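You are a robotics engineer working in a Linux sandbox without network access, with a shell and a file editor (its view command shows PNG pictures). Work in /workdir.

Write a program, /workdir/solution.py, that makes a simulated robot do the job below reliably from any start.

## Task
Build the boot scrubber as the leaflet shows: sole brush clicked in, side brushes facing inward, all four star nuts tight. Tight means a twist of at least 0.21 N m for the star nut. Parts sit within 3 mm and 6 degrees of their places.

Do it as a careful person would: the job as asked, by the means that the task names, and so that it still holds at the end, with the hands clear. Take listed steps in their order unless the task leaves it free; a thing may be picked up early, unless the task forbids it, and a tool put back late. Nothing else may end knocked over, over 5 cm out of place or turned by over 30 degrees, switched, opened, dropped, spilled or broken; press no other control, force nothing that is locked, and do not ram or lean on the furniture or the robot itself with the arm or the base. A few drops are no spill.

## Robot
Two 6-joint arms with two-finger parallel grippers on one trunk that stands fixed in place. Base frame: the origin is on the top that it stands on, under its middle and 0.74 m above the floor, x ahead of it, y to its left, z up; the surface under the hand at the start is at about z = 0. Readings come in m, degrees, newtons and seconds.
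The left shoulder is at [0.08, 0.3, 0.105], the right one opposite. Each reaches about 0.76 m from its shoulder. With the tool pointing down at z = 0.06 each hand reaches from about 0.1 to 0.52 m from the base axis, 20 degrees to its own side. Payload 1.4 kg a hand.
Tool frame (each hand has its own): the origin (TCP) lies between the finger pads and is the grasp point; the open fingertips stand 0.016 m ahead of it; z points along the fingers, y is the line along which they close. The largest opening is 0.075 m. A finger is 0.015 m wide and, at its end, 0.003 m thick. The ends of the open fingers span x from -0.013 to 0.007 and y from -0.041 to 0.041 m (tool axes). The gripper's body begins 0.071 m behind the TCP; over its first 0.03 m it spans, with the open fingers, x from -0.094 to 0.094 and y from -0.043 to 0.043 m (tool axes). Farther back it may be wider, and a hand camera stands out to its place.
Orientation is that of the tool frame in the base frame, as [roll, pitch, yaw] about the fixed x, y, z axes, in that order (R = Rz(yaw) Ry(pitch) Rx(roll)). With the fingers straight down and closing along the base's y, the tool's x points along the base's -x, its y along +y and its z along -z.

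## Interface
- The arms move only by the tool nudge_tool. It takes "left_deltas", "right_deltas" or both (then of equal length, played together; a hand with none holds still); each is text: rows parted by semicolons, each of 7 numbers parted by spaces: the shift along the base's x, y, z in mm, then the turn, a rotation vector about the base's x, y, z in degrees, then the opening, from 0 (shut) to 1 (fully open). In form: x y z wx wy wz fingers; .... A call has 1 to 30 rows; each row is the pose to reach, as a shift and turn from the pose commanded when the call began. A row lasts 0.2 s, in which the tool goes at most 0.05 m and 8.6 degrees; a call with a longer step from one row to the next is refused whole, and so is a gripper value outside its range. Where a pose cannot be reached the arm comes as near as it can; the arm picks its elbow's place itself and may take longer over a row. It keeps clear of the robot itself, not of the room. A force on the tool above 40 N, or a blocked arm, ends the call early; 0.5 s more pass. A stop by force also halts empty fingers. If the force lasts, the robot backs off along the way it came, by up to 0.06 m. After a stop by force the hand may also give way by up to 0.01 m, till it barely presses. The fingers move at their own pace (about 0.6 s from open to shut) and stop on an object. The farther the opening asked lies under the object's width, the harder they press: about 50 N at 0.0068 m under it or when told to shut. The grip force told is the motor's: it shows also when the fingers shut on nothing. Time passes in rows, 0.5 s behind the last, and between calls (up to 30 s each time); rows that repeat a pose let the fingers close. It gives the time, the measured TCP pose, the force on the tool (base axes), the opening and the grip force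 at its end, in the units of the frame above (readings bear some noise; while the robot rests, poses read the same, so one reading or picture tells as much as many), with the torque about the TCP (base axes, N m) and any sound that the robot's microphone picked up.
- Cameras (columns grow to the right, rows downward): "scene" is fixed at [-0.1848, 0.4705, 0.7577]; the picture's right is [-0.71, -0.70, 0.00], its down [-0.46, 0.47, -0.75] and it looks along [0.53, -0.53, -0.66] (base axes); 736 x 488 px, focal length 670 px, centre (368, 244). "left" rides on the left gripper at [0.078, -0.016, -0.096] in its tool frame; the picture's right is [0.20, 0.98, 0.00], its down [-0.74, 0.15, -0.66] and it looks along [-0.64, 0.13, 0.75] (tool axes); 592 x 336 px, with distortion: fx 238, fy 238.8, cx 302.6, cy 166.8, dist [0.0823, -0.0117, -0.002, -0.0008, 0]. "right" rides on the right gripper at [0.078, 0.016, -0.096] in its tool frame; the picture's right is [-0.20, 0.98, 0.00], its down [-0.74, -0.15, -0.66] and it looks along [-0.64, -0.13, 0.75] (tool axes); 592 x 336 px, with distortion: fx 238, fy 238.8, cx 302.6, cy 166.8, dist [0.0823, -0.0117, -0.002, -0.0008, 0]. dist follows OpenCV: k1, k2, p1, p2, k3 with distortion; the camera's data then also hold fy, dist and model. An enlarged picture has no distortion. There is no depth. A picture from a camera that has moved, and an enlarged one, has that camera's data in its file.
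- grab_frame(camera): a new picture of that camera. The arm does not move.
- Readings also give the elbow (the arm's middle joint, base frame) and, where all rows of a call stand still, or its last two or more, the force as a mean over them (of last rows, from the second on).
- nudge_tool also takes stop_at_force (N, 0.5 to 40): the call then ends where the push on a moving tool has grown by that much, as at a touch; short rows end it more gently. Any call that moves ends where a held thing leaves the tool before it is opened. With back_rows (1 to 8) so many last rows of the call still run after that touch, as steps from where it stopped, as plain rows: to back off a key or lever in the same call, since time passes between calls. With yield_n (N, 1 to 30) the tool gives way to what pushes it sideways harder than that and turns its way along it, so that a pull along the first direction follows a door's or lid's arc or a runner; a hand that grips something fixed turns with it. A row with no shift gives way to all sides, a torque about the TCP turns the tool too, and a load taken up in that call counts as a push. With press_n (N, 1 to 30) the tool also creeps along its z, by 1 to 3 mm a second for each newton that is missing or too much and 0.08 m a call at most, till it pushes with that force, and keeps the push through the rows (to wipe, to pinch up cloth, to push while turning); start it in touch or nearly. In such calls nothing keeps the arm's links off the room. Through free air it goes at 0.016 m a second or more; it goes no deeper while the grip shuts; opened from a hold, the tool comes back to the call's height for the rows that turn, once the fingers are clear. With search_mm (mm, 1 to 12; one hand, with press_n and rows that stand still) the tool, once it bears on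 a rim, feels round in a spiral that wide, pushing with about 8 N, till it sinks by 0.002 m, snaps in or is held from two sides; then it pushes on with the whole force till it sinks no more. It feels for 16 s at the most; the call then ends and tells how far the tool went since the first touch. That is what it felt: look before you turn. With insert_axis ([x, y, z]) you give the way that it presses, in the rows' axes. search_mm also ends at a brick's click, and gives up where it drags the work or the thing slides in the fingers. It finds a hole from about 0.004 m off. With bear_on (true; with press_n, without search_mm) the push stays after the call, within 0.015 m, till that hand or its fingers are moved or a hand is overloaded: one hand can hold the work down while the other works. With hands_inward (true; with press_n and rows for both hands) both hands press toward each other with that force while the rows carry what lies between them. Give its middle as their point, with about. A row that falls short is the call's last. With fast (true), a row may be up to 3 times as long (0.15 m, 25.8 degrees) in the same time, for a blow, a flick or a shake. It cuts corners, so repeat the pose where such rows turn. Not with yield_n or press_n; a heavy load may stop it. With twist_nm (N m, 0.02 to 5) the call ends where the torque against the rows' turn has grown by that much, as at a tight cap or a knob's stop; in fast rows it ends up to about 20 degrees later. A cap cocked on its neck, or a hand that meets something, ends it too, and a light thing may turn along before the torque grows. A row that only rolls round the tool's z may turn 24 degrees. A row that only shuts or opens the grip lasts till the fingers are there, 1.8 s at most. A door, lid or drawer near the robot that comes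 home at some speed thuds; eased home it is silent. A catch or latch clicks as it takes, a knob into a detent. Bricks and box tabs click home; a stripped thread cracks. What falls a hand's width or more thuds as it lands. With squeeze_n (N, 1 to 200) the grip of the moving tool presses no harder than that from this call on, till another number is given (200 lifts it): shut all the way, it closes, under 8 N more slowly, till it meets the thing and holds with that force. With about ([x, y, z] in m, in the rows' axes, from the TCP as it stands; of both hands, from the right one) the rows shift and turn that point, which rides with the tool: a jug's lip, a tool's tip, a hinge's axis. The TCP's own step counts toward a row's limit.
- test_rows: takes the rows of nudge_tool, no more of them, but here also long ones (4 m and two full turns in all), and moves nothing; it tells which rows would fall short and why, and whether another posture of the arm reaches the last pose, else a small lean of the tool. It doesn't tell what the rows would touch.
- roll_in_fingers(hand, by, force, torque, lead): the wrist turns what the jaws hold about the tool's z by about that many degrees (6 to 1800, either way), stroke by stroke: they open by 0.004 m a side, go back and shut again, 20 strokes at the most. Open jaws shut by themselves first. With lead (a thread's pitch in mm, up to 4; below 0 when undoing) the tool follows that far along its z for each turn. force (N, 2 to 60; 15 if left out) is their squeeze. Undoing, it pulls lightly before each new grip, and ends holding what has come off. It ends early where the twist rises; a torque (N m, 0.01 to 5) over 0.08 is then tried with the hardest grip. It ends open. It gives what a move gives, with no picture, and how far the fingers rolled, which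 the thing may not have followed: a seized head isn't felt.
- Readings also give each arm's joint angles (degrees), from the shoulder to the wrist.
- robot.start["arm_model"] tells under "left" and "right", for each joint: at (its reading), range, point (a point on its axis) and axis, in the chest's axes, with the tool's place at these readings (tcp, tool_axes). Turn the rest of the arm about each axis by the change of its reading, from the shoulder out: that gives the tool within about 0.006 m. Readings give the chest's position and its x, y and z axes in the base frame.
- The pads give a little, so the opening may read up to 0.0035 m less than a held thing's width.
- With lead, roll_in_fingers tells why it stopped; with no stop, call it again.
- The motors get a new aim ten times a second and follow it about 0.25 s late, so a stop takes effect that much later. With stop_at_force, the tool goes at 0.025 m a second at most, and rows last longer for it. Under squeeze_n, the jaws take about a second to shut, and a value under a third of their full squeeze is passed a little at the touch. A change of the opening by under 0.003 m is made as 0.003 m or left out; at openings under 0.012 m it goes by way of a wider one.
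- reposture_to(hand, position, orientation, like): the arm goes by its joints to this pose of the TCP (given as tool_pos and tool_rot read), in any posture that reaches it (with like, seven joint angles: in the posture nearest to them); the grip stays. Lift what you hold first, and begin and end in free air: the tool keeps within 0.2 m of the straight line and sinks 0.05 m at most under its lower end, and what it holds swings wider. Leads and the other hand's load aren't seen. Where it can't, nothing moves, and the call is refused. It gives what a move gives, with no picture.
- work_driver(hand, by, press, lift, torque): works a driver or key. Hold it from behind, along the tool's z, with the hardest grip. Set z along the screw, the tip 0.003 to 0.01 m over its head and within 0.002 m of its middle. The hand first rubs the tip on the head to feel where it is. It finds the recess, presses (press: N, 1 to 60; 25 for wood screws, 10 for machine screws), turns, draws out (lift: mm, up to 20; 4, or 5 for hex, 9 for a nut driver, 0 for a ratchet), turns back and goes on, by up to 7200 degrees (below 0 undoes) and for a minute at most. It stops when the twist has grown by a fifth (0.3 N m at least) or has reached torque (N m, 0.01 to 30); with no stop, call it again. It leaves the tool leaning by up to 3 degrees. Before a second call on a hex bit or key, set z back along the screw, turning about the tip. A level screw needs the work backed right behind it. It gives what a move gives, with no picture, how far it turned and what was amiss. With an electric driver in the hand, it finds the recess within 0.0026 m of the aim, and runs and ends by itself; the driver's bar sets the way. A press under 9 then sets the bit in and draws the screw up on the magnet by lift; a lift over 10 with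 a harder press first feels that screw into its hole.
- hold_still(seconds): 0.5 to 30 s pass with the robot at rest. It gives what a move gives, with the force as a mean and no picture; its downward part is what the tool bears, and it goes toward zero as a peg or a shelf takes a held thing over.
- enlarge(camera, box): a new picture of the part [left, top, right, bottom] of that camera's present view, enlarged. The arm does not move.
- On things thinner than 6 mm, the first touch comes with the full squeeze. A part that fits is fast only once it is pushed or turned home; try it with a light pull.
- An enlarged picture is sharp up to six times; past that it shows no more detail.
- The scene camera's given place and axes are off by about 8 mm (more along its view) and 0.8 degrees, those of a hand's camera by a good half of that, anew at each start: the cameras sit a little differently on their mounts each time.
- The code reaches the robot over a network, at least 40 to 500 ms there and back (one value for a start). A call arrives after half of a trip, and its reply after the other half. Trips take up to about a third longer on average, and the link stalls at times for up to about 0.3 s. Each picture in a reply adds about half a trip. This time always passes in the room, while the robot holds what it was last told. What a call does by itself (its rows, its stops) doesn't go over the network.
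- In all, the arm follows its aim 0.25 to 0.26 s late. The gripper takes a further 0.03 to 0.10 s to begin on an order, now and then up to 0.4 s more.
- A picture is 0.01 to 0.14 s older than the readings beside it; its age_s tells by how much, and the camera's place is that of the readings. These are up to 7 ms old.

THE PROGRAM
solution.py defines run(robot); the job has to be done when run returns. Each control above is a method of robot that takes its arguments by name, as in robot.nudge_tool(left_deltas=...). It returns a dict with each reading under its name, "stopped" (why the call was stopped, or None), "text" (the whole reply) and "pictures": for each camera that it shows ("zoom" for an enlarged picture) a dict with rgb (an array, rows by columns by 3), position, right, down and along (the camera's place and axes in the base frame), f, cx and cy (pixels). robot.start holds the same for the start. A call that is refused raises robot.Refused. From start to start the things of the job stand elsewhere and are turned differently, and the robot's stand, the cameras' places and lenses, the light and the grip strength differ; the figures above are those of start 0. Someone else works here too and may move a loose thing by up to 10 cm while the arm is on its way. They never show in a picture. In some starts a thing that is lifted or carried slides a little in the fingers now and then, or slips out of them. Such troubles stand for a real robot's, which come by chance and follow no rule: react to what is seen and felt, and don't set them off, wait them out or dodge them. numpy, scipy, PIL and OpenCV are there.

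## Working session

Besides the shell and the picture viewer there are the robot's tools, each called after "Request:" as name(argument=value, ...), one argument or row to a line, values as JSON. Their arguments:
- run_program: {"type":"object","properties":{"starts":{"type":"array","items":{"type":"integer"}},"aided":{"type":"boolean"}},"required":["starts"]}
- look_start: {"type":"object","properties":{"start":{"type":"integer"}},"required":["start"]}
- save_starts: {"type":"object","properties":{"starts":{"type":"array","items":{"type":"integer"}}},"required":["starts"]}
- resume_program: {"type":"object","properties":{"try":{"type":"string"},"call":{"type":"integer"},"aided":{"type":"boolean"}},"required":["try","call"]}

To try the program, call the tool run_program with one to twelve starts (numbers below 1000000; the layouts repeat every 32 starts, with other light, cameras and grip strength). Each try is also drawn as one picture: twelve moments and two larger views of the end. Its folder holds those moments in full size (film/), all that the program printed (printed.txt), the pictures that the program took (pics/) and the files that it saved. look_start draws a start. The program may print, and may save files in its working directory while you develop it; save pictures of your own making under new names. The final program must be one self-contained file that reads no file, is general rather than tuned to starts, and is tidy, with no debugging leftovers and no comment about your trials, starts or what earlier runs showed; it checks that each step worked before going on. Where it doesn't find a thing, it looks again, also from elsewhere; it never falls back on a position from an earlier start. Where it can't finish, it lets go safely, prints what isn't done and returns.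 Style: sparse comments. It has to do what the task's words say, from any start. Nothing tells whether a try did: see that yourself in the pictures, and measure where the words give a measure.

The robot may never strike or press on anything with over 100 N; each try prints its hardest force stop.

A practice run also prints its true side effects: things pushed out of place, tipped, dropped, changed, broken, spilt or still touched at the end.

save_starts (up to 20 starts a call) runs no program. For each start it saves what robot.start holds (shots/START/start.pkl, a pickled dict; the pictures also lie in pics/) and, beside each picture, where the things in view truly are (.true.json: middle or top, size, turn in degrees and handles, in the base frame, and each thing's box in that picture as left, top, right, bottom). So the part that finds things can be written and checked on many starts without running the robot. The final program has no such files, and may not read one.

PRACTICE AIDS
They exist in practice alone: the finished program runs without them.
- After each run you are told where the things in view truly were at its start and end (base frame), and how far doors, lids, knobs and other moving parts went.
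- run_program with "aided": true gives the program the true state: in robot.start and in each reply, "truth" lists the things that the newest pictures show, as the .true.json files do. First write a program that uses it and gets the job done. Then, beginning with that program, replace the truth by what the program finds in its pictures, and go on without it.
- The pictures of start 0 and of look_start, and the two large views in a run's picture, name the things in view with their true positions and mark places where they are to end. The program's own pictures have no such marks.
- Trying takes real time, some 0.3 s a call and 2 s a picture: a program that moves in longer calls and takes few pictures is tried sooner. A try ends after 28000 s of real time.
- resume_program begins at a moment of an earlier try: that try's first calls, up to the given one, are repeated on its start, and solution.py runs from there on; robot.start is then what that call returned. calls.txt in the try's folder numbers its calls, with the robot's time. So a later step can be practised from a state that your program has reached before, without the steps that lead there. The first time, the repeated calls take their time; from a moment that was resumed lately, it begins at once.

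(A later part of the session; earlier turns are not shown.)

```bash
cd /workdir && cat src/a_kin.py src/e_arm.py src/d_cal.py
```

```text
"""Builds the boot scrubber: sole brush, scraper bar, spacer sleeves, side brushes, star nuts."""
from collections import namedtuple
from contextlib import suppress
from functools import lru_cache
from itertools import permutations

import cv2
import numpy as np
from scipy.linalg import block_diag
from scipy.spatial import ConvexHull
from scipy.spatial.transform import Rotation

HANDS = ("left", "right")
UP = np.array([0.0, 0.0, 1.0])
DEG = np.pi / 180


def rot(v):
    return cv2.Rodrigues(np.asarray(v, float))[0]


def rotvec(R):
    v = np.array([R[2, 1] - R[1, 2], R[0, 2] - R[2, 0], R[1, 0] - R[0, 1]]) / 2
    sin, cos = np.linalg.norm(v), (np.trace(R) - 1) / 2
    return v * np.arctan2(sin, cos) / max(sin, 1e-12) if cos > -0.9 else Rotation.from_matrix(R).as_rotvec()


def rz(a):
    c, s = np.cos(a), np.sin(a)
    return np.array([[c, -s, 0], [s, c, 0], [0, 0, 1.0]])


def ry(a):
    c, s = np.cos(a), np.sin(a)
    return np.array([[c, 0, s], [0, 1.0, 0], [-s, 0, c]])


def rx(a):
    c, s = np.cos(a), np.sin(a)
    return np.array([[1.0, 0, 0], [0, c, -s], [0, s, c]])


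def pose(R=None, p=(0, 0, 0)):
    T = np.eye(4)
    if R is not None:
        T[:3, :3] = R
    T[:3, 3] = p
    return T


def inv(T):
    return pose(T[:3, :3].T, -T[:3, :3].T @ T[:3, 3])


def apply(T, P):
    return np.asarray(P, float) @ T[:3, :3].T + T[:3, 3]


def unit(v):
    v = np.asarray(v, float)
    return v / (np.linalg.norm(v, axis=-1, keepdims=True) + 1e-12)


def wrap(a):
    return (a + np.pi) % (2 * np.pi) - np.pi


def ramp(x, a, b):
    return np.clip((x - a) / (b - a), 0, 1)


def twist(x):
    return pose(rot(x[3:6]), x[:3])


def untwist(T):
    return np.r_[T[:3, 3], rotvec(T[:3, :3])]


def shifted(T, d):
    return pose(T[:3, :3], T[:3, 3] + d)


def backed(T, d):
    return shifted(T, -d * T[:3, 2])


def between(A, B, u):
    return pose(rot(u * rotvec(B[:3, :3] @ A[:3, :3].T)) @ A[:3, :3], A[:3, 3] + u * (B[:3, 3] - A[:3, 3]))


def apart(A, B):
    """Distance and angle between two poses."""
    cos = (np.sum(A[:3, :3] * B[:3, :3]) - 1) / 2
    return np.linalg.norm(A[:3, 3] - B[:3, 3]), np.arccos(np.clip(cos, -1, 1))


def yaw_of(T):
    return np.arctan2(T[1, 0] - T[0, 1], T[0, 0] + T[1, 1])


# ---------------------------------------------------------------- arm geometry

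BASE = {"left": np.array([0.06, 0.3, 0.105]), "right": np.array([0.06, -0.3, 0.105])}
Q_LOW = np.radians([-148, -88, 22, -88, -88, -118])
Q_HIGH = np.radians([148, 118, 175, 88, 88, 118])
FLANGE = np.array([[0, 0, 1.0], [0, 1, 0], [-1, 0, 0]])
FORE = np.hypot(0.245, 0.06)
FORE_TILT = np.arctan2(0.06, 0.245)


def chain(hand, q):
    """Tool pose, and the point and axis of each joint."""
    R1 = rz(q[0])
    R2 = R1 @ ry(q[1])
    R3 = R1 @ ry(q[1] + q[2] - np.pi / 2)
    R4 = R1 @ ry(q[1] + q[2] + q[3] - np.pi / 2)
    R6 = R4 @ rz(q[4]) @ rx(q[5])
    shoulder = BASE[hand] + R1[:, 0] * 0.02
    elbow = shoulder + R2[:, 2] * 0.264
    wrist = elbow + R3 @ [0.245, 0, 0.06]
    centre = wrist + R4[:, 0] * 0.074
    T = pose(R6 @ FLANGE, centre + R6 @ [0.1663, 0, -0.044])
    points = np.array([BASE[hand], shoulder, elbow, wrist, centre, centre])
    return T, points, np.array([UP, R1[:, 1], R1[:, 1], R1[:, 1], R4[:, 2], R6[:, 0]])


def fk(hand, q):
    return chain(hand, q)[0]


def ik(hand, T):
    """Joint angles for a tool pose, limits unchecked; None beyond the arm's length."""
    R6 = T[:3, :3] @ FLANGE.T
    w = T[:3, 3] - R6 @ [0.1663, 0, -0.044] - BASE[hand]
    q1 = np.arctan2(w[1], w[0])
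    A = rz(-q1) @ R6
    q5 = np.arcsin(np.clip(A[1, 0], -1, 1))
    pitch = np.arctan2(-A[2, 0], A[0, 0])
    q6 = np.arctan2(-A[1, 2], A[1, 1])
    r = np.hypot(w[0], w[1]) - 0.02 - 0.074 * np.cos(pitch)
    z = w[2] + 0.074 * np.sin(pitch)
    d = np.hypot(r, z)
    if not 0.05 < d < 0.264 + FORE - 1e-4:
        return None
    q2 = np.arctan2(r, z) - np.arccos((0.264 ** 2 + d * d - FORE ** 2) / (2 * 0.264 * d))
    q3 = np.pi + FORE_TILT - np.arccos((0.264 ** 2 + FORE ** 2 - d * d) / (2 * 0.264 * FORE))
    return np.array([q1, q2, q3, wrap(pitch - q2 - q3 + np.pi / 2), q5, q6])


def margin(q):
    """Degrees to the nearest joint limit."""
    return -90.0 if q is None else float(np.degrees(min((q - Q_LOW).min(), (Q_HIGH - q).min())))


def bearing(hand, point):
    return np.arctan2(*(point - BASE[hand])[1::-1])


def read_pose(reply, hand):
    R = Rotation.from_euler("xyz", reply[hand + "_tool_rot"], degrees=True).as_matrix()
    return pose(R, reply[hand + "_tool_pos"])


def tool_down(heading, lean=0.0):
    """Fingers down, the camera behind them as seen along heading, the tips leaning toward heading."""
    return rz(heading) @ ry(np.pi / 2 - lean) @ FLANGE


# ---------------------------------------------------------------- moving an arm

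STIFFNESS = np.array([80.0, 80, 80, 10, 10, 10])
FRICTION = np.radians([0.25, 0.55, 0.45, 0.45, 0.55, 0.3])
SHAKE = np.radians([0.6, 1, -1, 1, 1, 0.7])
OPEN = 0.075


class Failed(Exception):
    """A step did not work out."""


class Arm:
    """One arm. Its q are joint readings, its poses are true poses in the room."""

    def __init__(self, robot, hand, cal, heard):
        self.robot, self.hand, self.cal, self.heard = robot, hand, cal, heard
        self.side = 1 if hand == "left" else -1
        self.held, self.in_hand = None, None
        self.read(robot.start)
        self.resync()
        self.opening = min(self.width, OPEN)

    def read(self, reply):
        self.reply, self.reading = reply, read_pose(reply, self.hand)
        self.q = ik(self.hand, self.reading)
        self.width = reply[self.hand + "_gripper_width"]
        self.force = np.array(reply[self.hand + "_ft_force"])
        self.heard.append(reply.get("heard", ""))
        return reply

    def resync(self):
        """Takes the measured pose for the commanded one."""
        self.aim = self.q.copy()
        self.sent = fk(self.hand, self.aim + self.lean_into(self.aim))

    def tool(self):
        return self.cal.tool(self.hand, self.q)

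    def sighted(self):
        """The readings with the joints' play taken into account."""
        return self.q + PLAY * np.tanh((ik(self.hand, self.sent) - self.lean_into(self.aim) - self.q) / 0.004)

    def aimed(self):
        return self.cal.tool(self.hand, self.aim)

    def joints(self, T):
        q = self.cal.joints(self.hand, T)
        if margin(q) < -1:
            raise Failed("the %s arm can't reach there" % self.hand)
        return q

    def lean_into(self, q, force=(0, 0, 0), torque=(0, 0, 0), at=(0, 0, 0)):
        """How far past q to command, so as to bear the load and exert this force (at a point of the tool)."""
        T, points, axes = chain(self.hand, q)
        moment = np.cross(apply(T, at) - points, force) + torque
        if self.held is not None:
            middle = apply(T @ self.in_hand, self.held.shape.middle)
            moment = moment + np.cross(middle - points, UP * WEIGHT[self.held.kind])
        return (moment * axes).sum(1) / STIFFNESS

    def play(self, aims, extra=0.0, **options):
        """Runs through joint aims, one a row; extra is added to the commands."""
        poses = [self.sent]
        for q, more in zip(aims, np.broadcast_to(extra, (len(aims), 6))):
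            A, B = poses[-1], fk(self.hand, np.clip(q + self.lean_into(q) + more, Q_LOW, Q_HIGH))
            d, a = apart(A, B)
            n = int(max(d / 0.048, a / (8.3 * DEG))) + 1
            poses += [between(A, B, (k + 1) / n) for k in range(n)]
        for k in range(1, len(poses), 30):
            R, p = self.sent[:3, :3], self.sent[:3, 3]
            text = ";".join(" ".join("%.3f" % v for v in [*(T[:3, 3] - p) * 1000, *rotvec(T[:3, :3] @ R.T) / DEG, self.opening / OPEN])
                            for T in poses[k:k + 30])
            try:
                reply = self.read(self.robot.nudge_tool(**{self.hand + "_deltas": text}, **options))
            except self.robot.Refused as why:
                raise Failed(str(why))
            self.sent = poses[k:k + 30][-1]
            trouble = reply["stopped"] or next((key for key in reply if "out of reach" in key), None)
            if trouble:
                self.resync()
                raise Failed(trouble)
        self.aim = np.array(aims[-1])

    def sweep(self, path):
        """Follows straight lines in joint space."""
        step = 0.03 if self.held else 0.04
        aims, q0 = [], self.aim
        for q1 in path:
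            n = 1
            while True:
                leg = q0 + (q1 - q0) * np.linspace(0, 1, n + 1)[:, None]
                poses = [fk(self.hand, q) for q in leg]
                longest = max(max(d / step, a / (7 * DEG)) for d, a in map(apart, poses, poses[1:]))
                if longest <= 1:
                    break
                n = int(n * longest) + 1
            aims += list(leg[1:])
            q0 = q1
        self.play([(self.aim + aims[0]) / 2] + aims + aims[-1:])
        d, a = apart(self.tool(), self.aimed())
        if d > 0.02 or a > 6 * DEG:
            self.resync()
            raise Failed("the %s arm didn't get there" % self.hand)

    def line(self, T, step):
        A = self.aimed()
        d, a = apart(A, T)
        n = int(max(d / step, a / (step * 5))) + 1
        return np.array([self.joints(between(A, T, u)) for u in np.linspace(0, 1, n + 1)[1:]])

    def glide(self, T, step=0.004, **options):
        """Goes straight to T, leading each joint by its friction."""
        aims = self.line(T, step)
        lead = FRICTION * np.tanh((aims[-1] - self.aim) / (0.4 * DEG))
        self.play([*aims, aims[-1], aims[-1]], [lead] * (len(aims) + 1) + [lead * 0.5], **options)

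    def settle(self, T, within=0.0012):
        """Shakes the joints free of their friction, so that the tool comes to rest at T."""
        q = self.joints(T)
        size = np.r_[np.linspace(1.5, 0.4, 12) * (-1) ** np.arange(12), 0]
        for _ in range(3):
            lead = list(self.line(T, 0.012)) if np.abs(q - self.aim).max() > DEG else []
            self.play(lead + [q] * 13, np.r_[np.zeros(len(lead)), size][:, None] * SHAKE)
            d, a = apart(self.tool(), T)
            if np.linalg.norm((self.tool() - T)[:3, 3] * [1, 1, 0.5]) < within and a < 0.5 * DEG:
                return
            trust = 1 if d > 0.003 else 0.5
            self.sent = fk(self.hand, ik(self.hand, self.sent) + trust * (self.q - q))

    def push(self, T, force):
        """Bears down at T with this force."""
        q = self.joints(T)
        self.play([q] * 5, [self.lean_into(q, -UP * max(force - less, 0)) for less in (3, 1.5, 0, 0, 0)])

    def wiggle(self, T, first, last):
        """Feels round T in a level spiral."""
        turn = [r * rz(k * np.pi / 3)[:, 0] for k, r in enumerate(np.linspace(first, last, 18))]
        self.play([self.joints(shifted(T, d)) for d in [*turn, 0]])

    def follow(self, poses, force=0, **options):
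        """Runs through tool poses, one a row, bearing down with this force."""
        aims = np.array([self.joints(T) for T in [*poses, poses[-1]]])
        lead = FRICTION * np.tanh(np.diff([self.aim, *aims], axis=0) / (0.3 * DEG))
        self.play(aims, lead + [self.lean_into(q, -UP * force) for q in aims], **options)

    def screw(self, poses, torque):
        """Turns what is gripped through these poses; gives how far it went and whether the torque stopped it."""
        start, stalled = self.tool(), False
        try:
            self.follow(poses[1:], 2, twist_nm=torque)
        except Failed as why:
            if "twist" not in str(why) and "torque" not in str(why):
                raise
            stalled = True
        return (0.5 - yaw_of(self.tool() @ inv(start))) % (2 * np.pi) - 0.5, stalled

    def unwind(self, poses):
        """Goes back to the first of these poses, by way of the others."""
        here = int(np.argmin([apart(self.aimed(), T)[1] for T in poses]))
        self.follow(poses[here::-1])

    def grip(self, opening, **options):
        self.opening = float(np.clip(opening, 0, OPEN))
        self.read(self.robot.nudge_tool(**{self.hand + "_deltas": "0 0 0 0 0 0 %.3f" % (self.opening / OPEN)}, **options))

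    def balls(self, q, opening=None, held=True):
        """Balls (middles, radii) that cover the arm and what it holds."""
        T, points, _ = self.cal.chain(self.hand, q)
        half = (self.width if opening is None else opening) / 2
        finger = FINGER_BALLS + [0, half, 0, 0]
        local = [finger, finger * [1, -1, 1, 1], PALM_BALLS, [[0.078, -0.016 * self.side, -0.096, 0.021]]]
        if held and self.held is not None:
            own = BALLS[self.held.kind]
            local.append(np.c_[apply(self.in_hand, own[:, :3]), own[:, 3]])
        local = np.vstack(local)
        u = np.linspace(0, 1, 6)[:, None]
        links = np.vstack([points[3] + (points[2] - points[3]) * u, points[2] + (points[1] - points[2]) * u[1:4]])
        return np.vstack([apply(T, local[:, :3]), links]), np.r_[local[:, 3], [0.045] * 9]

    def shapes(self, q, width):
        """The arm's solids with their poses."""
        T, points, _ = self.cal.chain(self.hand, q)
        out = [(PALM, T)] + [(FINGERS[s], T @ pose(None, [0, s * width / 2, 0])) for s in (-1, 1)]
        for a, b in (points[1:3], points[2:4]):
            out.append((LIMB, pose(rz(np.arctan2(*(b - a)[1::-1])) @ ry(np.arccos(unit(b - a)[2])), a)))
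        return out


# ---------------------------------------------------------------- calibration

PLAY = np.radians([-0.13, -0.04, 0, -0.03, -0.07, -0.07])
SLOP = np.radians([0.06, 0.04, 0.04, 0.07, 0.07, 0.07])


def adjoint(T):
    R, (x, y, z) = T[:3, :3], T[:3, 3]
    return np.block([[R, np.array([[0, -z, y], [z, 0, -x], [-y, x, 0]]) @ R], [np.zeros((3, 3)), R]])


def levers(q):
    fore = FORE * np.cos(q[1] + q[2] - np.pi / 2 - FORE_TILT)
    return np.array([0.264 * np.sin(q[1]) + 0.75 * fore, fore])


class Calibration:
    """The errors of the cameras and arms, from sightings of landmarks.

    Each arm has joint offsets (6), a base shift (3), a camera mount error (6), sag (2) and a base tilt (2).
    Each landmark has a place (x, y, yaw), known by its index in x; the frame's is 0.
    """

    SLOT = {"scene": 3, "left": 9, "right": 28}

    def __init__(self, start):
        self.scene = View(start["pictures"]["scene"], 1).T
        self.mount = {h: inv(read_pose(start, h)) @ View(start["pictures"][h], 1).T for h in HANDS}
        arm = np.r_[np.radians([0.8, 0.8, 0.8, 4, 1.5, 4]), [0.011] * 3, 0.0025, 0.0025, 0.006, [0.3 * DEG] * 3,
                    0.012, 0.017, [0.25 * DEG] * 2]
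        self.cov = np.diag(np.r_[0.05, 0.05, 0.2, 0.006, 0.006, 0.012, [0.6 * DEG] * 3, arm, arm] ** 2)
        self.x = np.r_[np.zeros(9), np.tile(np.r_[np.zeros(15), 0.017, 0.03, 0, -0.85 * DEG], 2)]
        self.sightings = []
        self.settle()

    def settle(self):
        """Folds the sightings so far into the prior."""
        self.mean, self.prior, self.sightings = self.x.copy(), np.linalg.inv(self.cov), []

    def new_landmark(self, place):
        self.x = np.r_[self.x, place[:2, 3], yaw_of(place)]
        self.mean = np.r_[self.mean, self.x[-3:]]
        self.cov = block_diag(self.cov, np.diag([0.008, 0.008, 0.03]) ** 2)
        self.prior = block_diag(self.prior, np.diag([2500, 2500, 100]))
        return len(self.x) - 3

    def loosen(self, spread, place=None):
        """Allows for the frame having shifted."""
        if place is not None:
            self.x[:3] = *place[:2, 3], yaw_of(place)
        self.cov[:3, :3] += np.diag([spread, spread, spread * 8]) ** 2
        self.settle()

    def sight_fingers(self, hand, views):
        """Finds how a hand's camera sits, from its pictures of the open fingers."""
        k = slice(self.SLOT[hand] + 9, self.SLOT[hand] + 15)
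        A = adjoint(self.mount[hand])
        for view in views:
            view.T, view.hides = self.mount[hand], []
        fit = best_fit([A[:, 2] * d for d in np.arange(-3, 4) * 0.006], views, FINGER_OUTLINE, np.eye(4),
                       A @ self.cov[k, k] @ A.T, [0.008, 0.005, 0.003, 0.002, 0.001, 0.001, 0.001])
        if fit.support > 0.5:
            self.mount[hand] = inv(fit.T) @ self.mount[hand]
            self.cov[k, k] = np.diag(np.r_[0.0002, 0.0002, 0.0006, [0.08 * DEG] * 3] ** 2)
            self.settle()
        return fit

    def place(self, mark=0):
        return pose(rz(self.x[mark + 2]), [*self.x[mark:mark + 2], 0])

    def errors(self, hand):
        return self.x[self.SLOT[hand]:][:19]

    def true_joints(self, hand, q):
        p = self.errors(hand)
        return q + p[:6] + np.r_[0, p[15:17] * levers(q), 0, 0, 0]

    def base(self, hand):
        p = self.errors(hand)
        R = rx(p[17]) @ ry(p[18])
        return pose(R, BASE[hand] - R @ BASE[hand] + p[6:9])

    def chain(self, hand, q):
        """The true tool pose, joint points and joint axes at these readings."""
        B, (T, points, axes) = self.base(hand), chain(hand, self.true_joints(hand, q))
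        return B @ T, apply(B, points), axes @ B[:3, :3].T

    def tool(self, hand, q):
        return self.base(hand) @ fk(hand, self.true_joints(hand, q))

    def joints(self, hand, T):
        """The readings at which the tool truly is at T."""
        q = ik(hand, inv(self.base(hand)) @ T)
        return None if q is None else 2 * q - self.true_joints(hand, q)

    def eye(self, hand):
        return self.mount[hand] @ twist(self.errors(hand)[9:15])

    def camera(self, name, q=None):
        """A camera's pose, how it moves with the parameters, and its unexplained spread (twists in the room)."""
        J, k = np.zeros((6, len(self.x))), self.SLOT[name]
        if name == "scene":
            C = self.scene @ twist(self.x[3:9])
            J[:, 3:9] = adjoint(C)
            return C, J, np.zeros((6, 6))
        T, points, axes = self.chain(name, q)
        C, joints = T @ self.eye(name), np.c_[np.cross(points, axes), axes].T
        foot = adjoint(pose(None, points[0]))
        J[:, k:k + 19] = np.c_[joints, foot[:, :3], adjoint(C), joints[:, 1:3] * levers(q), foot[:, 3:5]]
        return C, J, joints * SLOP ** 2 @ joints.T

    def expected(self, name, q, mark=0):
        """A landmark's pose in a camera, how it moves with the parameters and its unexplained spread."""
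        C, J, slop = self.camera(name, q)
        F = self.place(mark)
        A = adjoint(inv(F))
        J = -A @ J
        J[:2, mark:mark + 2], J[5, mark + 2] = F[:2, :2].T, 1
        rough = [0.0007] * 3 + [0.012, 0.012, 0.003] if mark else [0.00015] * 3 + [0.0007] * 3
        return inv(C) @ F, J, A @ slop @ A.T + np.diag(rough) ** 2

    def spread(self, name, q, mark=0):
        _, J, noise = self.expected(name, q, mark)
        return J @ self.cov @ J.T + noise

    def add(self, name, q, M, info, mark=0):
        self.sightings.append((name, q, mark, M, np.linalg.inv(info + np.eye(6) * 25)))
        for softness in (400, 100, 25):
            H, g = self.prior.copy(), self.prior @ (self.x - self.mean)
            for name, q, mark, M, cov in self.sightings:
                expected, J, noise = self.expected(name, q, mark)
                r, W = untwist(inv(M) @ expected), np.linalg.inv(cov + noise)
                if softness < 400 or M is not self.sightings[-1][3]:
                    W = W / (1 + r @ W @ r / softness)
                H += J.T @ W @ J
                g += J.T @ W @ r
            self.cov = np.linalg.inv(H)
            self.x = self.x - self.cov @ g
```

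```bash
cd /workdir && cat dev/hooks.py && cat dev/lib.py && cat dev/sum.sh dev/state.sh && ls runs/025_start71 | head -30
```

```text
# ======== dev only
import pickle, time, os, builtins
np.set_printoptions(precision=2,suppress=True,linewidth=200)
_out=open('out.txt','w');_t=[0];_c=[0];_k=[0];os.makedirs('o',exist_ok=True)
def print(*a,**k): builtins.print('%d|%d'%(_c[0],_t[0]),*a,file=_out,flush=True)
class Logged:
    def __init__(s,r): s.r=r;s.start=r.start;s.Refused=r.Refused;s.truth=r.start.get('truth');s.last=r.start
    def __getattr__(s,name):
        def f(**k):
            r=getattr(s.r,name)(**k);_c[0]+=1;_t[0]=r.get('time_s',_t[0]);s.last=r
            if 'truth' in r: s.truth=r['truth']
            for a in r:
                if 'reach' in a or 'sound' in a or 'hear' in a or 'twist' in a: print('   !',a,r[a])
            if r.get('stopped'): print('   ! stopped',r['stopped'])
            return r
        return f
def v6(T): x=untwist(T);return np.r_[x[:3]*1000,x[3:]/DEG]
def overlay(view,items,tag):
    sc=1.5;im=cv2.resize(view.rgb[:,:,::-1],None,fx=sc,fy=sc,interpolation=cv2.INTER_CUBIC)
    for shape,T,hides in items:
        e=edge_profiles(view,shape,T,3,hides)
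        for u in ([] if e is None else e['uv']):
            u=np.round((u+.5)*sc-.5).astype(int);im[u[1],u[0]]=(0,0,255);im[u[1],u[0]+1]=(0,255,255)
    _k[0]+=1;name='o/%03d_%s.jpg'%(_c[0],tag.replace(' ',''));cv2.imwrite(name,im,[1,88])
def wrapm(cls,name,after):
    f=getattr(cls,name)
    def g(s,*a,**k):
        t=time.process_time();r=f(s,*a,**k);after(s,r,time.process_time()-t,*a,**k);return r
    setattr(cls,name,g)
_fits=[]
wrapm(Fit,'__init__',lambda s,r,dt,*a,**k:_fits.append(s) or (len(_fits)>50 and _fits.pop(0)))
def _sf(s,r,dt,view,*a,**k):
    f=_fits[-1];print(' frame',view.name,'sup %.2f'%f.support,f.count,'x',np.r_[f.x[:3]*1000,f.x[3:]/DEG],'sd',np.sqrt(np.diag(f.cov))[:3]*1000,'' if r is not None else 'REJECTED')
    sh,hi=s.outline(s.frame);overlay(view,[(sh,r if r is not None else f.T,hi)],'frame')
wrapm(Cell,'sight_frame',_sf)
_views=[]
wrapm(Cell,'look',lambda s,r,dt,*a,**k:setattr(r,'call',_c[0]) or _views.append(r) or (len(_views)>5 and _views.pop(0)))
def _st(s,f,dt,view,thing,*a,**k):
    print(' thing',thing.kind,'sup %.2f'%f.support,f.count,'x',np.r_[f.x[:3]*1000,f.x[3:]/DEG]);overlay(view,[(thing.shape,f.T,s.in_the_way([thing]))],thing.kind)
    if thing.seat is not None: print('   seat',thing.seat,'off',(apply(f.T,thing.shape.middle)-thing.middle())@s.frame.T[:3,:3]*1000)
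wrapm(Job,'sight_thing',_st)
def _sh(s,f,dt,arm):
    print(' held sup %.2f'%f.support,f.count,'views',len(arm.shots),'x',np.r_[f.x[:3]*1000,f.x[3:]/DEG],'cpu %.1f'%dt);overlay(_views[-1],[(arm.held.shape,f.T,())],'held')
wrapm(Job,'sight_held',_sh)
def show(arm,tag=''):
    print(' ',tag,arm.hand,'at',arm.tool()[:3,3]*1000,'err',(arm.tool()[:3,3]-arm.aimed()[:3,3])*1000,'dq',(arm.q-arm.aim)/DEG,'F',arm.force,'M',arm.reply[arm.hand+'_ft_torque'],'w %.1f'%(arm.width*1000))
wrapm(Survey,'find_frame',lambda s,r,dt,v:print('find_frame',v.name,r,[round(f.support,2) for f in _fits[-4:]]))
wrapm(Survey,'cover',lambda s,r,dt,*a:print('cover cpu %.1f'%dt))
for _n in('settle','glide','grip','push','wiggle'): wrapm(Arm,_n,lambda s,r,dt,*a,_n=_n,**k:show(s,_n+(' %g'%a[1] if _n=='push' else '')))
def _lean(G): return np.arccos(-G[2,2].clip(-1,1))/DEG*(1 if G[2,0]<0 else -1)
def _way(t,w): return w and '%s cost %.1f lean %.0f skew %.0f open %.0f'%(w.arm.hand,w.cost,_lean(t.T@w.turn@w.grip),np.linalg.norm(rotvec(w.skew[:3,:3]))/DEG,w.opening*1000)
wrapm(Job,'next_move',lambda s,r,dt,k:print('PLAN',k,r[0].middle()*1000,'tilt %.0f'%(np.arccos(r[0].T[2,2].clip(-1,1))/DEG),'seat',r[1],_way(r[0],r[2]),'cpu %.1f'%dt))
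wrapm(Job,'plan_detour',lambda s,r,dt,t,*a:print('DETOUR',t.kind,_way(t,r[0]),r[1] is not None and r[1][:3,3]*1000,'cpu %.1f'%dt))
wrapm(Job,'plan_strokes',lambda s,r,dt,k:print('STROKES',k,r[0] and (r[0].hand,len(r[1]),round(_lean(r[1][0]))),'cpu %.1f'%dt))
wrapm(Job,'misfit',lambda s,r,dt,v,t,F:print('MISFIT',t.kind,'%.1f'%(r*1000)))
wrapm(Arm,'screw',lambda s,r,dt,*a:show(s,'SCREW %.0f %s lag %.1f'%(r[0]/DEG,r[1],yaw_of(s.tool()@inv(s.aimed()))/DEG)))
def before(cls,name,fn):
    f=getattr(cls,name)
    def g(s,*a,**k): fn(s,*a,**k);return f(s,*a,**k)
    setattr(cls,name,g)
before(Job,'adopt',lambda s,kind,found,need:print('ADOPT',kind,need,' '.join('%.2f(%.0f,%.0f,@%.0f)'%(v,*apply(T,SHAPES[kind].middle)[:2]*1000,np.arccos(T[2,2].clip(-1,1))/DEG) for v,T in sorted(found,key=lambda f:-f[0])[:COUNT[kind]+2])))
_why=[]
class Enough(Exception): pass
def _tr(s,why):
    print('TROUBLE',why);_why.append(str(why))
    if _why.count(str(why))>4 or len(_why)>12: dump(s);raise Enough
before(Job,'recover',_tr)
before(Job,'get_clear',lambda s,arm,*a:print('  get_clear',arm.hand,len(a)))
wrapm(Job,'examine',lambda s,r,dt,k,T:print('EXAMINE',k,'%.2f'%r[0],apply(r[1],SHAPES[k].middle)*1000,'tilt %.0f'%(np.arccos(r[1][2,2].clip(-1,1))/DEG),'cpu %.1f'%dt))
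for _n in('fetch','deliver','tighten','press_home'): before(Job,_n,lambda s,*a,_n=_n:(print('STEP',_n,'cpu %.0f'%time.process_time()),dump(s)))
before(Job,'survey_again',lambda s,*a:(print('STEP survey_again',a),dump(s)))
wrapm(Job,'survey_again',lambda s,r,dt,*a:dump(s))
wrapm(Cell,'route',lambda s,r,dt,*a:(r is None or dt>1) and print('  route',r and len(r),'cpu %.1f'%dt))
wrapm(Cell,'calibrate',lambda s,r,dt,arm,*a:print('cal',arm.hand,s.cal.errors(arm.hand)*np.r_[[57.3]*6,[1000]*6,[57.3]*7],'frame',s.cal.x[:3]*[1000,1000,57.3],'cpu %.1f'%dt))
NAMES={'scrubber frame':'frame','spacer sleeve':'sleeve','star nut':'nut','slotted stand':'stand','long peg board':'board'}
def from_truth(job):
    job.robot.grab_frame(camera='scene');job.things=[]
    for t in job.robot.truth:
        kind=NAMES.get(t['name'],t['name']);T=pose(rz(t['yaw']*DEG),[*t['centre'][:2],t['foot_top_z'][0]])
        if kind=='frame': job.frame.T=T;job.cal.loosen(0,T)
        elif kind=='leaflet': job.things+=[Thing(kind,T@mm(0,-96.5,0)),Thing('wall',T@mm(0,100,0))]
        elif kind in SHAPES: job.things.append(Thing(kind,T))
def tell(job,name):
    job.robot.grab_frame(camera='scene');tr=job.robot.truth
    f=[t for t in tr if t['name']=='scrubber frame'][0];F=pose(rz(job.cal.x[2]),[*f['centre'][:2],0])
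    print('TRUTH frame',f['centre'],f['yaw'],[(apply(inv(F),t['centre'])*1000,t['yaw']-f['yaw'],t['tilt'],t['foot_top_z']) for t in tr if NAMES.get(t['name'],t['name'])==name and np.linalg.norm(apply(inv(F),t['centre'])[:2])<.16])
wrapm(Cell,'sight_fingers',lambda s,f,dt,arm:print('fingers',arm.hand,'sup %.2f'%f.support,v6(f.T)))
ARMKEYS='aim sent opening in_hand grasped span'.split()
def dump(job):
    d=dict(cal=job.cal.__dict__,frame=job.frame.T,things=[{k:v for k,v in t.__dict__.items() if k!='shape'} for t in job.things],gains=job.gains,views=[dict(call=v.call,name=v.name,q=v.q,arms=v.arms) for v in job.views],leash=job.leash,snap=job.snapped(),mishaps=job.mishaps,
      arms={h:dict({k:getattr(a,k,None) for k in ARMKEYS},held=a.held and job.things.index(a.held)) for h,a in job.arms.items()})
    pickle.dump(d,open('state_%d.pkl'%_c[0],'wb'))
def restore(robot,blob):
    import base64,zlib
    d=pickle.loads(zlib.decompress(base64.b64decode(blob)))
    start=dict(robot.hold_still(seconds=.5));start['pictures']={c:robot.grab_frame(camera=c)['pictures'][c] for c in('scene','left','right')}
    robot.start=start;job=Job(robot);job.cal.__dict__.update(d['cal']);job.frame.T=d['frame'];job.gains=d['gains'];job.leash=d.get('leash',9);job.heard.append('snap'*d['snap']);job.mishaps=d['mishaps']
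    for t in d['things']: job.things.append(Thing(t['kind'],t['T']));job.things[-1].__dict__.update(t);job.things[-1].checked=t.get('checked',t['seat'] is not None and (t['kind']!='nut' or t.get('tight')))
    for h,a in job.arms.items(): a.__dict__.update(d['arms'][h]);a.held=None if a.held is None else job.things[a.held];a.shots=[]
    return job
_run=run
def run(robot):
    import traceback
    robot=Logged(robot)
    try:
        if 'BLOB' in globals():
            job=restore(robot,BLOB)
            if 'resumed' in globals(): resumed(job)
            else: job.survey=lambda:None;job.build();job.leave();print('END',job.undone())
        elif 'work' in globals(): work(Job(robot))
        else: _run(robot)
    except Exception: print('CRASH',traceback.format_exc())
    import resource;print('CPU %.0f s, %.0f MB'%(time.process_time(),resource.getrusage(resource.RUSAGE_SELF).ru_maxrss/1024))
import json,glob,pickle,os,sys,time
for _f in sorted(glob.glob('/workdir/src/*.py')): exec(compile(open(_f).read(),_f,'exec'))
np.set_printoptions(precision=2,suppress=True,linewidth=200)
def v6(T): x=untwist(T);return np.r_[x[:3]*1000,x[3:]/DEG]
def loadpic(f):
    p=json.load(open(f[:-4]+'.json'));p['rgb']=cv2.imread(f)[:,:,::-1].copy();return p
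def start_of(n): return pickle.load(open(f'/workdir/shots/{n}/start.pkl','rb'))
def truth_of(n): return json.load(open(f'/workdir/shots/{n%32}/pics/000_scene.true.json'))['things']
def draw(view,items,scale=1.5,im=None,colour=(0,0,255)):
    if im is None: im=cv2.resize(view.rgb[:,:,::-1],None,fx=scale,fy=scale,interpolation=cv2.INTER_CUBIC)
    for shape,T,*h in items:
        e=edge_profiles(view,shape,T,3,h[0] if h else ())
        for u in ([] if e is None else e['uv']):
            u=np.round((u+.5)*scale-.5).astype(int);im[u[1]:u[1]+2,u[0]:u[0]+2]=colour
    return im
def save(name,ims,cols):
    ims=list(ims);h=max(x.shape[0] for x in ims);w=max(x.shape[1] for x in ims)
    ims=[np.pad(x,((0,h-x.shape[0]),(0,w-x.shape[1]),(0,0))) for x in ims]
    while len(ims)%cols: ims.append(np.zeros_like(ims[0]))
    cv2.imwrite(f'/workdir/dev/v/{name}.png',np.vstack([np.hstack(ims[i:i+cols]) for i in range(0,len(ims),cols)]))
def pics_by_call(run):
    calls=[l.split() for l in open(f'/workdir/runs/{run}/calls.txt')]
    calls=[int(c[0]) for c in calls if len(c)>3 and c[3] in('grab_frame','enlarge')]
    files=[f for f in sorted(glob.glob(f'/workdir/runs/{run}/pics/*.png'),key=lambda f:int(os.path.basename(f).split('_')[0])) if not os.path.basename(f).startswith('000')]
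    assert len(calls)==len(files),(len(calls),len(files));return dict(zip(calls,files))
def gains_of(run): return {h:grey_balance(loadpic(f'/workdir/runs/{run}/pics/000_{h}.png')['rgb']) for h in('left','right','scene')}
def label(im,t): cv2.putText(im,t,(4,16),0,.55,(0,0,0),3);cv2.putText(im,t,(4,16),0,.55,(0,255,255),1);return im
NAMES={'scrubber frame':'frame','spacer sleeve':'sleeve','star nut':'nut','slotted stand':'stand','long peg board':'board'}
def upgrade(c):
    if len(c['x'])==43:
        c=dict(c);keep=np.r_[0:26,28:45];x=np.zeros(47);x[keep]=c['x'];cov=np.eye(47)*1e-6;cov[np.ix_(keep,keep)]=c['cov'];c.update(x=x,mean=x.copy(),cov=cov,prior=np.linalg.inv(cov),sightings=[])
    return c
def load_job(run,which=-1):
    f=sorted(glob.glob(f'/workdir/runs/{run}/state_*.pkl'),key=lambda f:int(f.split('_')[-1][:-4]))[which] if which<1 else f'/workdir/runs/{run}/state_{which}.pkl'
    d=pickle.load(open(f,'rb'));n=int(run.split('start')[1])
    class R:
        start=start_of(n%32);Refused=KeyError
    R.start['pictures']={h:loadpic(f'/workdir/runs/{run}/pics/000_{h}.png') for h in('left','right','scene')}
    job=Job(R);job.cal.__dict__.update(upgrade(d['cal']));job.frame.T=d['frame'];job.n=n;job.leash=d['leash'];job.pics=pics_by_call(run)
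    for t in d['things']: job.things.append(Thing(t['kind'],t['T']));job.things[-1].__dict__.update(t);job.things[-1].checked=t.get('checked',t['seat'] is not None and (t['kind']!='nut' or t.get('tight')))
    for h,a in job.arms.items(): a.__dict__.update(d['arms'][h]);a.held=None if a.held is None else job.things[a.held];a.q=a.aim
    for v in d['views']:
        view=View(loadpic(job.pics[v['call']]),job.gains[v['name']]);view.__dict__.update(v);job.place_view(view);job.expose(view);job.views.append(view)
    return job
def true_things(job):
    tr=truth_of(job.n);f=[t for t in tr if t['name']=='scrubber frame'][0];d=job.frame.T[:2,3]-f['centre'][:2];out=[]
    for t in tr:
        k=NAMES.get(t['name'],t['name']);T=pose(rz(t['yaw']*DEG),[*(t['centre'][:2]+d),t['foot_top_z'][0]])
        out.append(Thing(k,T@mm(0,-96.5,0) if k=='leaflet' else T));out[-1].tilt=t['tilt'];out[-1].centre=np.r_[t['centre'][:2]+d,t['centre'][2]]
    return out
RUNS21=[os.path.basename(r) for r in sorted(glob.glob('/workdir/runs/021_*'))]
def recal(job,verbose=False):
    fresh=Calibration(job.robot.start);fresh.mount=job.cal.mount;fresh.x[:3]=job.cal.x[:3]
    for k in(18,37): fresh.cov[k:k+6,k:k+6]=np.diag(np.r_[0.0002, 0.0002, 0.0006, [0.08 * DEG] * 3] ** 2)
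    fresh.settle();job.cal.__dict__.update(fresh.__dict__);job.frame.T=job.cal.place();res=[]
    for v in sorted(job.views,key=lambda v:v.name!='scene'):
        job.place_view(v)
        if sightliness(v,apply(job.frame.T,[[x,y,.016] for x in(-.1,0,.1) for y in(-.1,0,.1)])).astype(bool).sum()>5: res.append(v.name[0]+'-+'[job.sight_frame(v) is not None])
    for v in job.views: job.place_view(v)
    if verbose: print(' '.join(res))
def cached(run):
    job=load_job(run);f=f'/tmp/cal_{run}.pkl'
    if not os.path.exists(f): recal(job,True);pickle.dump(job.cal.__dict__,open(f,'wb'))
    job.cal.__dict__.update(pickle.load(open(f,'rb')));job.frame.T=job.cal.place()
    for v in job.views: job.place_view(v)
    return job

def tied(run):
    job=cached(run);job.things=[Thing(*t) for t in pickle.load(open(f'/tmp/big_{run}.pkl','rb'))];f=f'/tmp/tie_{run}.pkl'
    if not os.path.exists(f):
        t=time.time();job.tie_views();print('tie %.1fs'%(time.time()-t));pickle.dump((job.cal.__dict__,[t.T for t in job.things]),open(f,'wb'))
    d,Ts=pickle.load(open(f,'rb'));job.cal.__dict__.update(d);job.frame.T=job.cal.place()
    for t,T in zip(job.things,Ts): t.T=T
    for v in job.views: job.place_view(v)
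    return job
#!/bin/bash
# dev/sum.sh NNN [pattern]
for r in /workdir/runs/$1_*; do echo "== $(basename $r)"; grep -E "${2:-TROUBLE|DETOUR|REJECTED|CRASH|Stopped|Not done|built|END|CPU|heard (thud|pop)|left the tool|Error}" $r/out.txt | cut -c1-${3:-150}; done
#!/bin/bash
# dev/state.sh run call -> dev/blob.py
python3 -c "import zlib,base64;print('BLOB=%r'%base64.b64encode(zlib.compress(open('/workdir/runs/$1/state_$2.pkl','rb').read())))" > /workdir/dev/blob.py
calls.txt
film
film.png
o
out.txt
pics
printed.txt
solution.py
state_106.pkl
state_116.pkl
state_125.pkl
state_172.pkl
state_207.pkl
state_208.pkl
state_243.pkl
state_244.pkl
state_279.pkl
state_280.pkl
state_325.pkl
state_326.pkl
state_361.pkl
```

```bash
cd /workdir && for s in 71 75 94 93; do echo == $s; grep -n "STEP\|TROUBLE\|PLAN" runs/025_start$s/out.txt | cut -c1-170 | head -24; done
```

```text
== 71
40:106|226 STEP fetch cpu 74
41:106|226 PLAN sole brush [217.85 195.94  23.  ] tilt 0 seat 0 left cost 0.8 lean 10 skew 0 open 75 cpu 0.1
50:116|254 STEP deliver cpu 75
56:121|265 TROUBLE stopped in row 7 (left hand): the held thing left the tool; the commanded pose is now the measured one
62:125|270 STEP survey_again (array([ 0.24, -0.05,  0.12]),)
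70:172|359 STEP fetch cpu 85
71:172|359 STEP survey_again ()
75:207|426 TROUBLE no sole brush was to be found
77:208|426 STEP fetch cpu 92
78:208|426 STEP survey_again ()
82:243|486 TROUBLE no sole brush was to be found
84:244|486 STEP fetch cpu 99
85:244|486 STEP survey_again ()
89:279|548 TROUBLE no sole brush was to be found
91:280|548 STEP fetch cpu 107
92:280|548 STEP survey_again ()
98:325|632 TROUBLE no sole brush was to be found
100:326|632 STEP fetch cpu 115
101:326|632 STEP survey_again ()
105:361|683 TROUBLE no sole brush was to be found
== 75
36:91|192 STEP fetch cpu 70
37:91|192 PLAN sole brush [248.34  98.54  23.  ] tilt 0 seat 0 right cost 0.8 lean 10 skew 0 open 75 cpu 0.1
46:101|219 STEP deliver cpu 71
64:117|248 STEP press_home cpu 73
76:129|276 STEP fetch cpu 73
77:129|276 PLAN scraper bar [455.43 216.86  30.64] tilt 0 seat 0 left cost 1.1 lean 10 skew 0 open 29 cpu 0.1
87:140|302 STEP deliver cpu 75
91:142|308 TROUBLE stopped in row 6 (left hand): the held thing left the tool; the commanded pose is now the measured one
97:146|312 STEP survey_again (array([0.42, 0.11, 0.15]),)
106:192|395 STEP fetch cpu 85
107:192|395 STEP survey_again ()
112:228|454 TROUBLE no scraper bar was to be found
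114:229|454 STEP fetch cpu 92
115:229|454 STEP survey_again ()
122:274|546 TROUBLE no scraper bar was to be found
124:275|546 STEP fetch cpu 102
125:275|546 STEP survey_again ()
134:326|634 TROUBLE no scraper bar was to be found
136:327|634 STEP fetch cpu 113
137:327|634 STEP survey_again ()
146:381|727 TROUBLE no scraper bar was to be found
148:382|727 STEP fetch cpu 123
149:382|727 STEP survey_again ()
158:436|825 TROUBLE no scraper bar was to be found
== 94
47:137|297 STEP fetch cpu 97
48:137|297 PLAN sole brush [187.79 121.56  23.  ] tilt 0 seat 0 right cost 1.0 lean 10 skew 0 open 75 cpu 0.1
52:140|305 TROUBLE the sole brush isn't where it was
56:143|308 STEP survey_again (array([0.19, 0.12, 0.02]),)
70:186|398 STEP fetch cpu 105
71:186|398 PLAN sole brush [187.74 121.56  22.94] tilt 0 seat 0 left cost 0.8 lean 10 skew 0 open 75 cpu 0.1
81:197|426 STEP deliver cpu 107
99:212|451 STEP fetch cpu 109
100:212|451 PLAN scraper bar [460.62 237.6   30.36] tilt 0 seat 0 left cost 1.2 lean 20 skew 0 open 29 cpu 0.1
110:221|468 STEP deliver cpu 110
129:240|508 STEP fetch cpu 114
130:240|508 PLAN sleeve [456.44  65.1   19.21] tilt 0 seat 0 left cost 0.9 lean 30 skew 0 open 42 cpu 3.1
142:251|530 STEP deliver cpu 118
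157:264|554 STEP fetch cpu 120
158:264|554 PLAN sleeve [ 477.08 -413.44   27.34] tilt 1 seat 3 right cost 0.9 lean 31 skew 0 open 42 cpu 1.9
170:277|584 STEP deliver cpu 124
194:300|626 STEP fetch cpu 128
195:300|626 PLAN sleeve [514.81  82.87  18.88] tilt 1 seat 1 left cost 1.3 lean 40 skew 0 open 42 cpu 0.8
206:313|655 STEP deliver cpu 131
221:326|679 STEP fetch cpu 133
222:326|679 PLAN sleeve [ 553.01 -434.36    7.58] tilt 91 seat 2 right cost 2.6 lean 45 skew 0 open 42 cpu 0.2
234:338|704 STEP deliver cpu 135
252:355|738 STEP fetch cpu 138
253:355|738 PLAN side brush [ 348.9  -442.03   22.  ] tilt 0 seat 1 right cost 0.7 lean 10 skew 0 open 75 cpu 0.1
== 93
40:108|234 STEP fetch cpu 72
41:108|234 PLAN sole brush [263.29 536.94  23.  ] tilt 0 seat 0 left cost 0.7 lean 10 skew 0 open 75 cpu 0.0
46:114|251 TROUBLE the sole brush isn't where it was
52:118|255 STEP survey_again (array([0.26, 0.54, 0.02]),)
58:153|307 STEP fetch cpu 78
59:153|307 PLAN sole brush [262.98 536.35  23.72] tilt 0 seat 0 left cost 3.5 lean 30 skew 0 open 75 cpu 0.1
68:162|325 STEP deliver cpu 79
80:175|351 TROUBLE left hand out of reach, approached as far as the arm can
87:180|355 STEP deliver cpu 82
90:182|360 TROUBLE the left arm didn't get there
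95:185|362 STEP deliver cpu 82
109:201|388 TROUBLE left hand out of reach, approached as far as the arm can
117:207|394 STEP deliver cpu 85
121:210|404 TROUBLE the left arm didn't get there
123:211|404 STEP deliver cpu 87
130:218|421 STEP fetch cpu 88
131:218|421 PLAN sole brush [162.  -6.  23.] tilt 0 seat 0 left cost 1.8 lean -10 skew 0 open 75 cpu 0.1
141:228|439 STEP deliver cpu 89
167:252|483 STEP fetch cpu 93
168:252|483 PLAN scraper bar [494.06 613.92  29.6 ] tilt 0 seat 0 left cost 6.0 lean 20 skew 13 open 29 cpu 0.4
178:263|508 STEP deliver cpu 94
199:283|542 STEP fetch cpu 98
200:283|542 PLAN sleeve [427.17  11.29  19.26] tilt 0 seat 3 left cost 0.9 lean 30 skew 0 open 42 cpu 2.7
212:296|571 STEP deliver cpu 102
```

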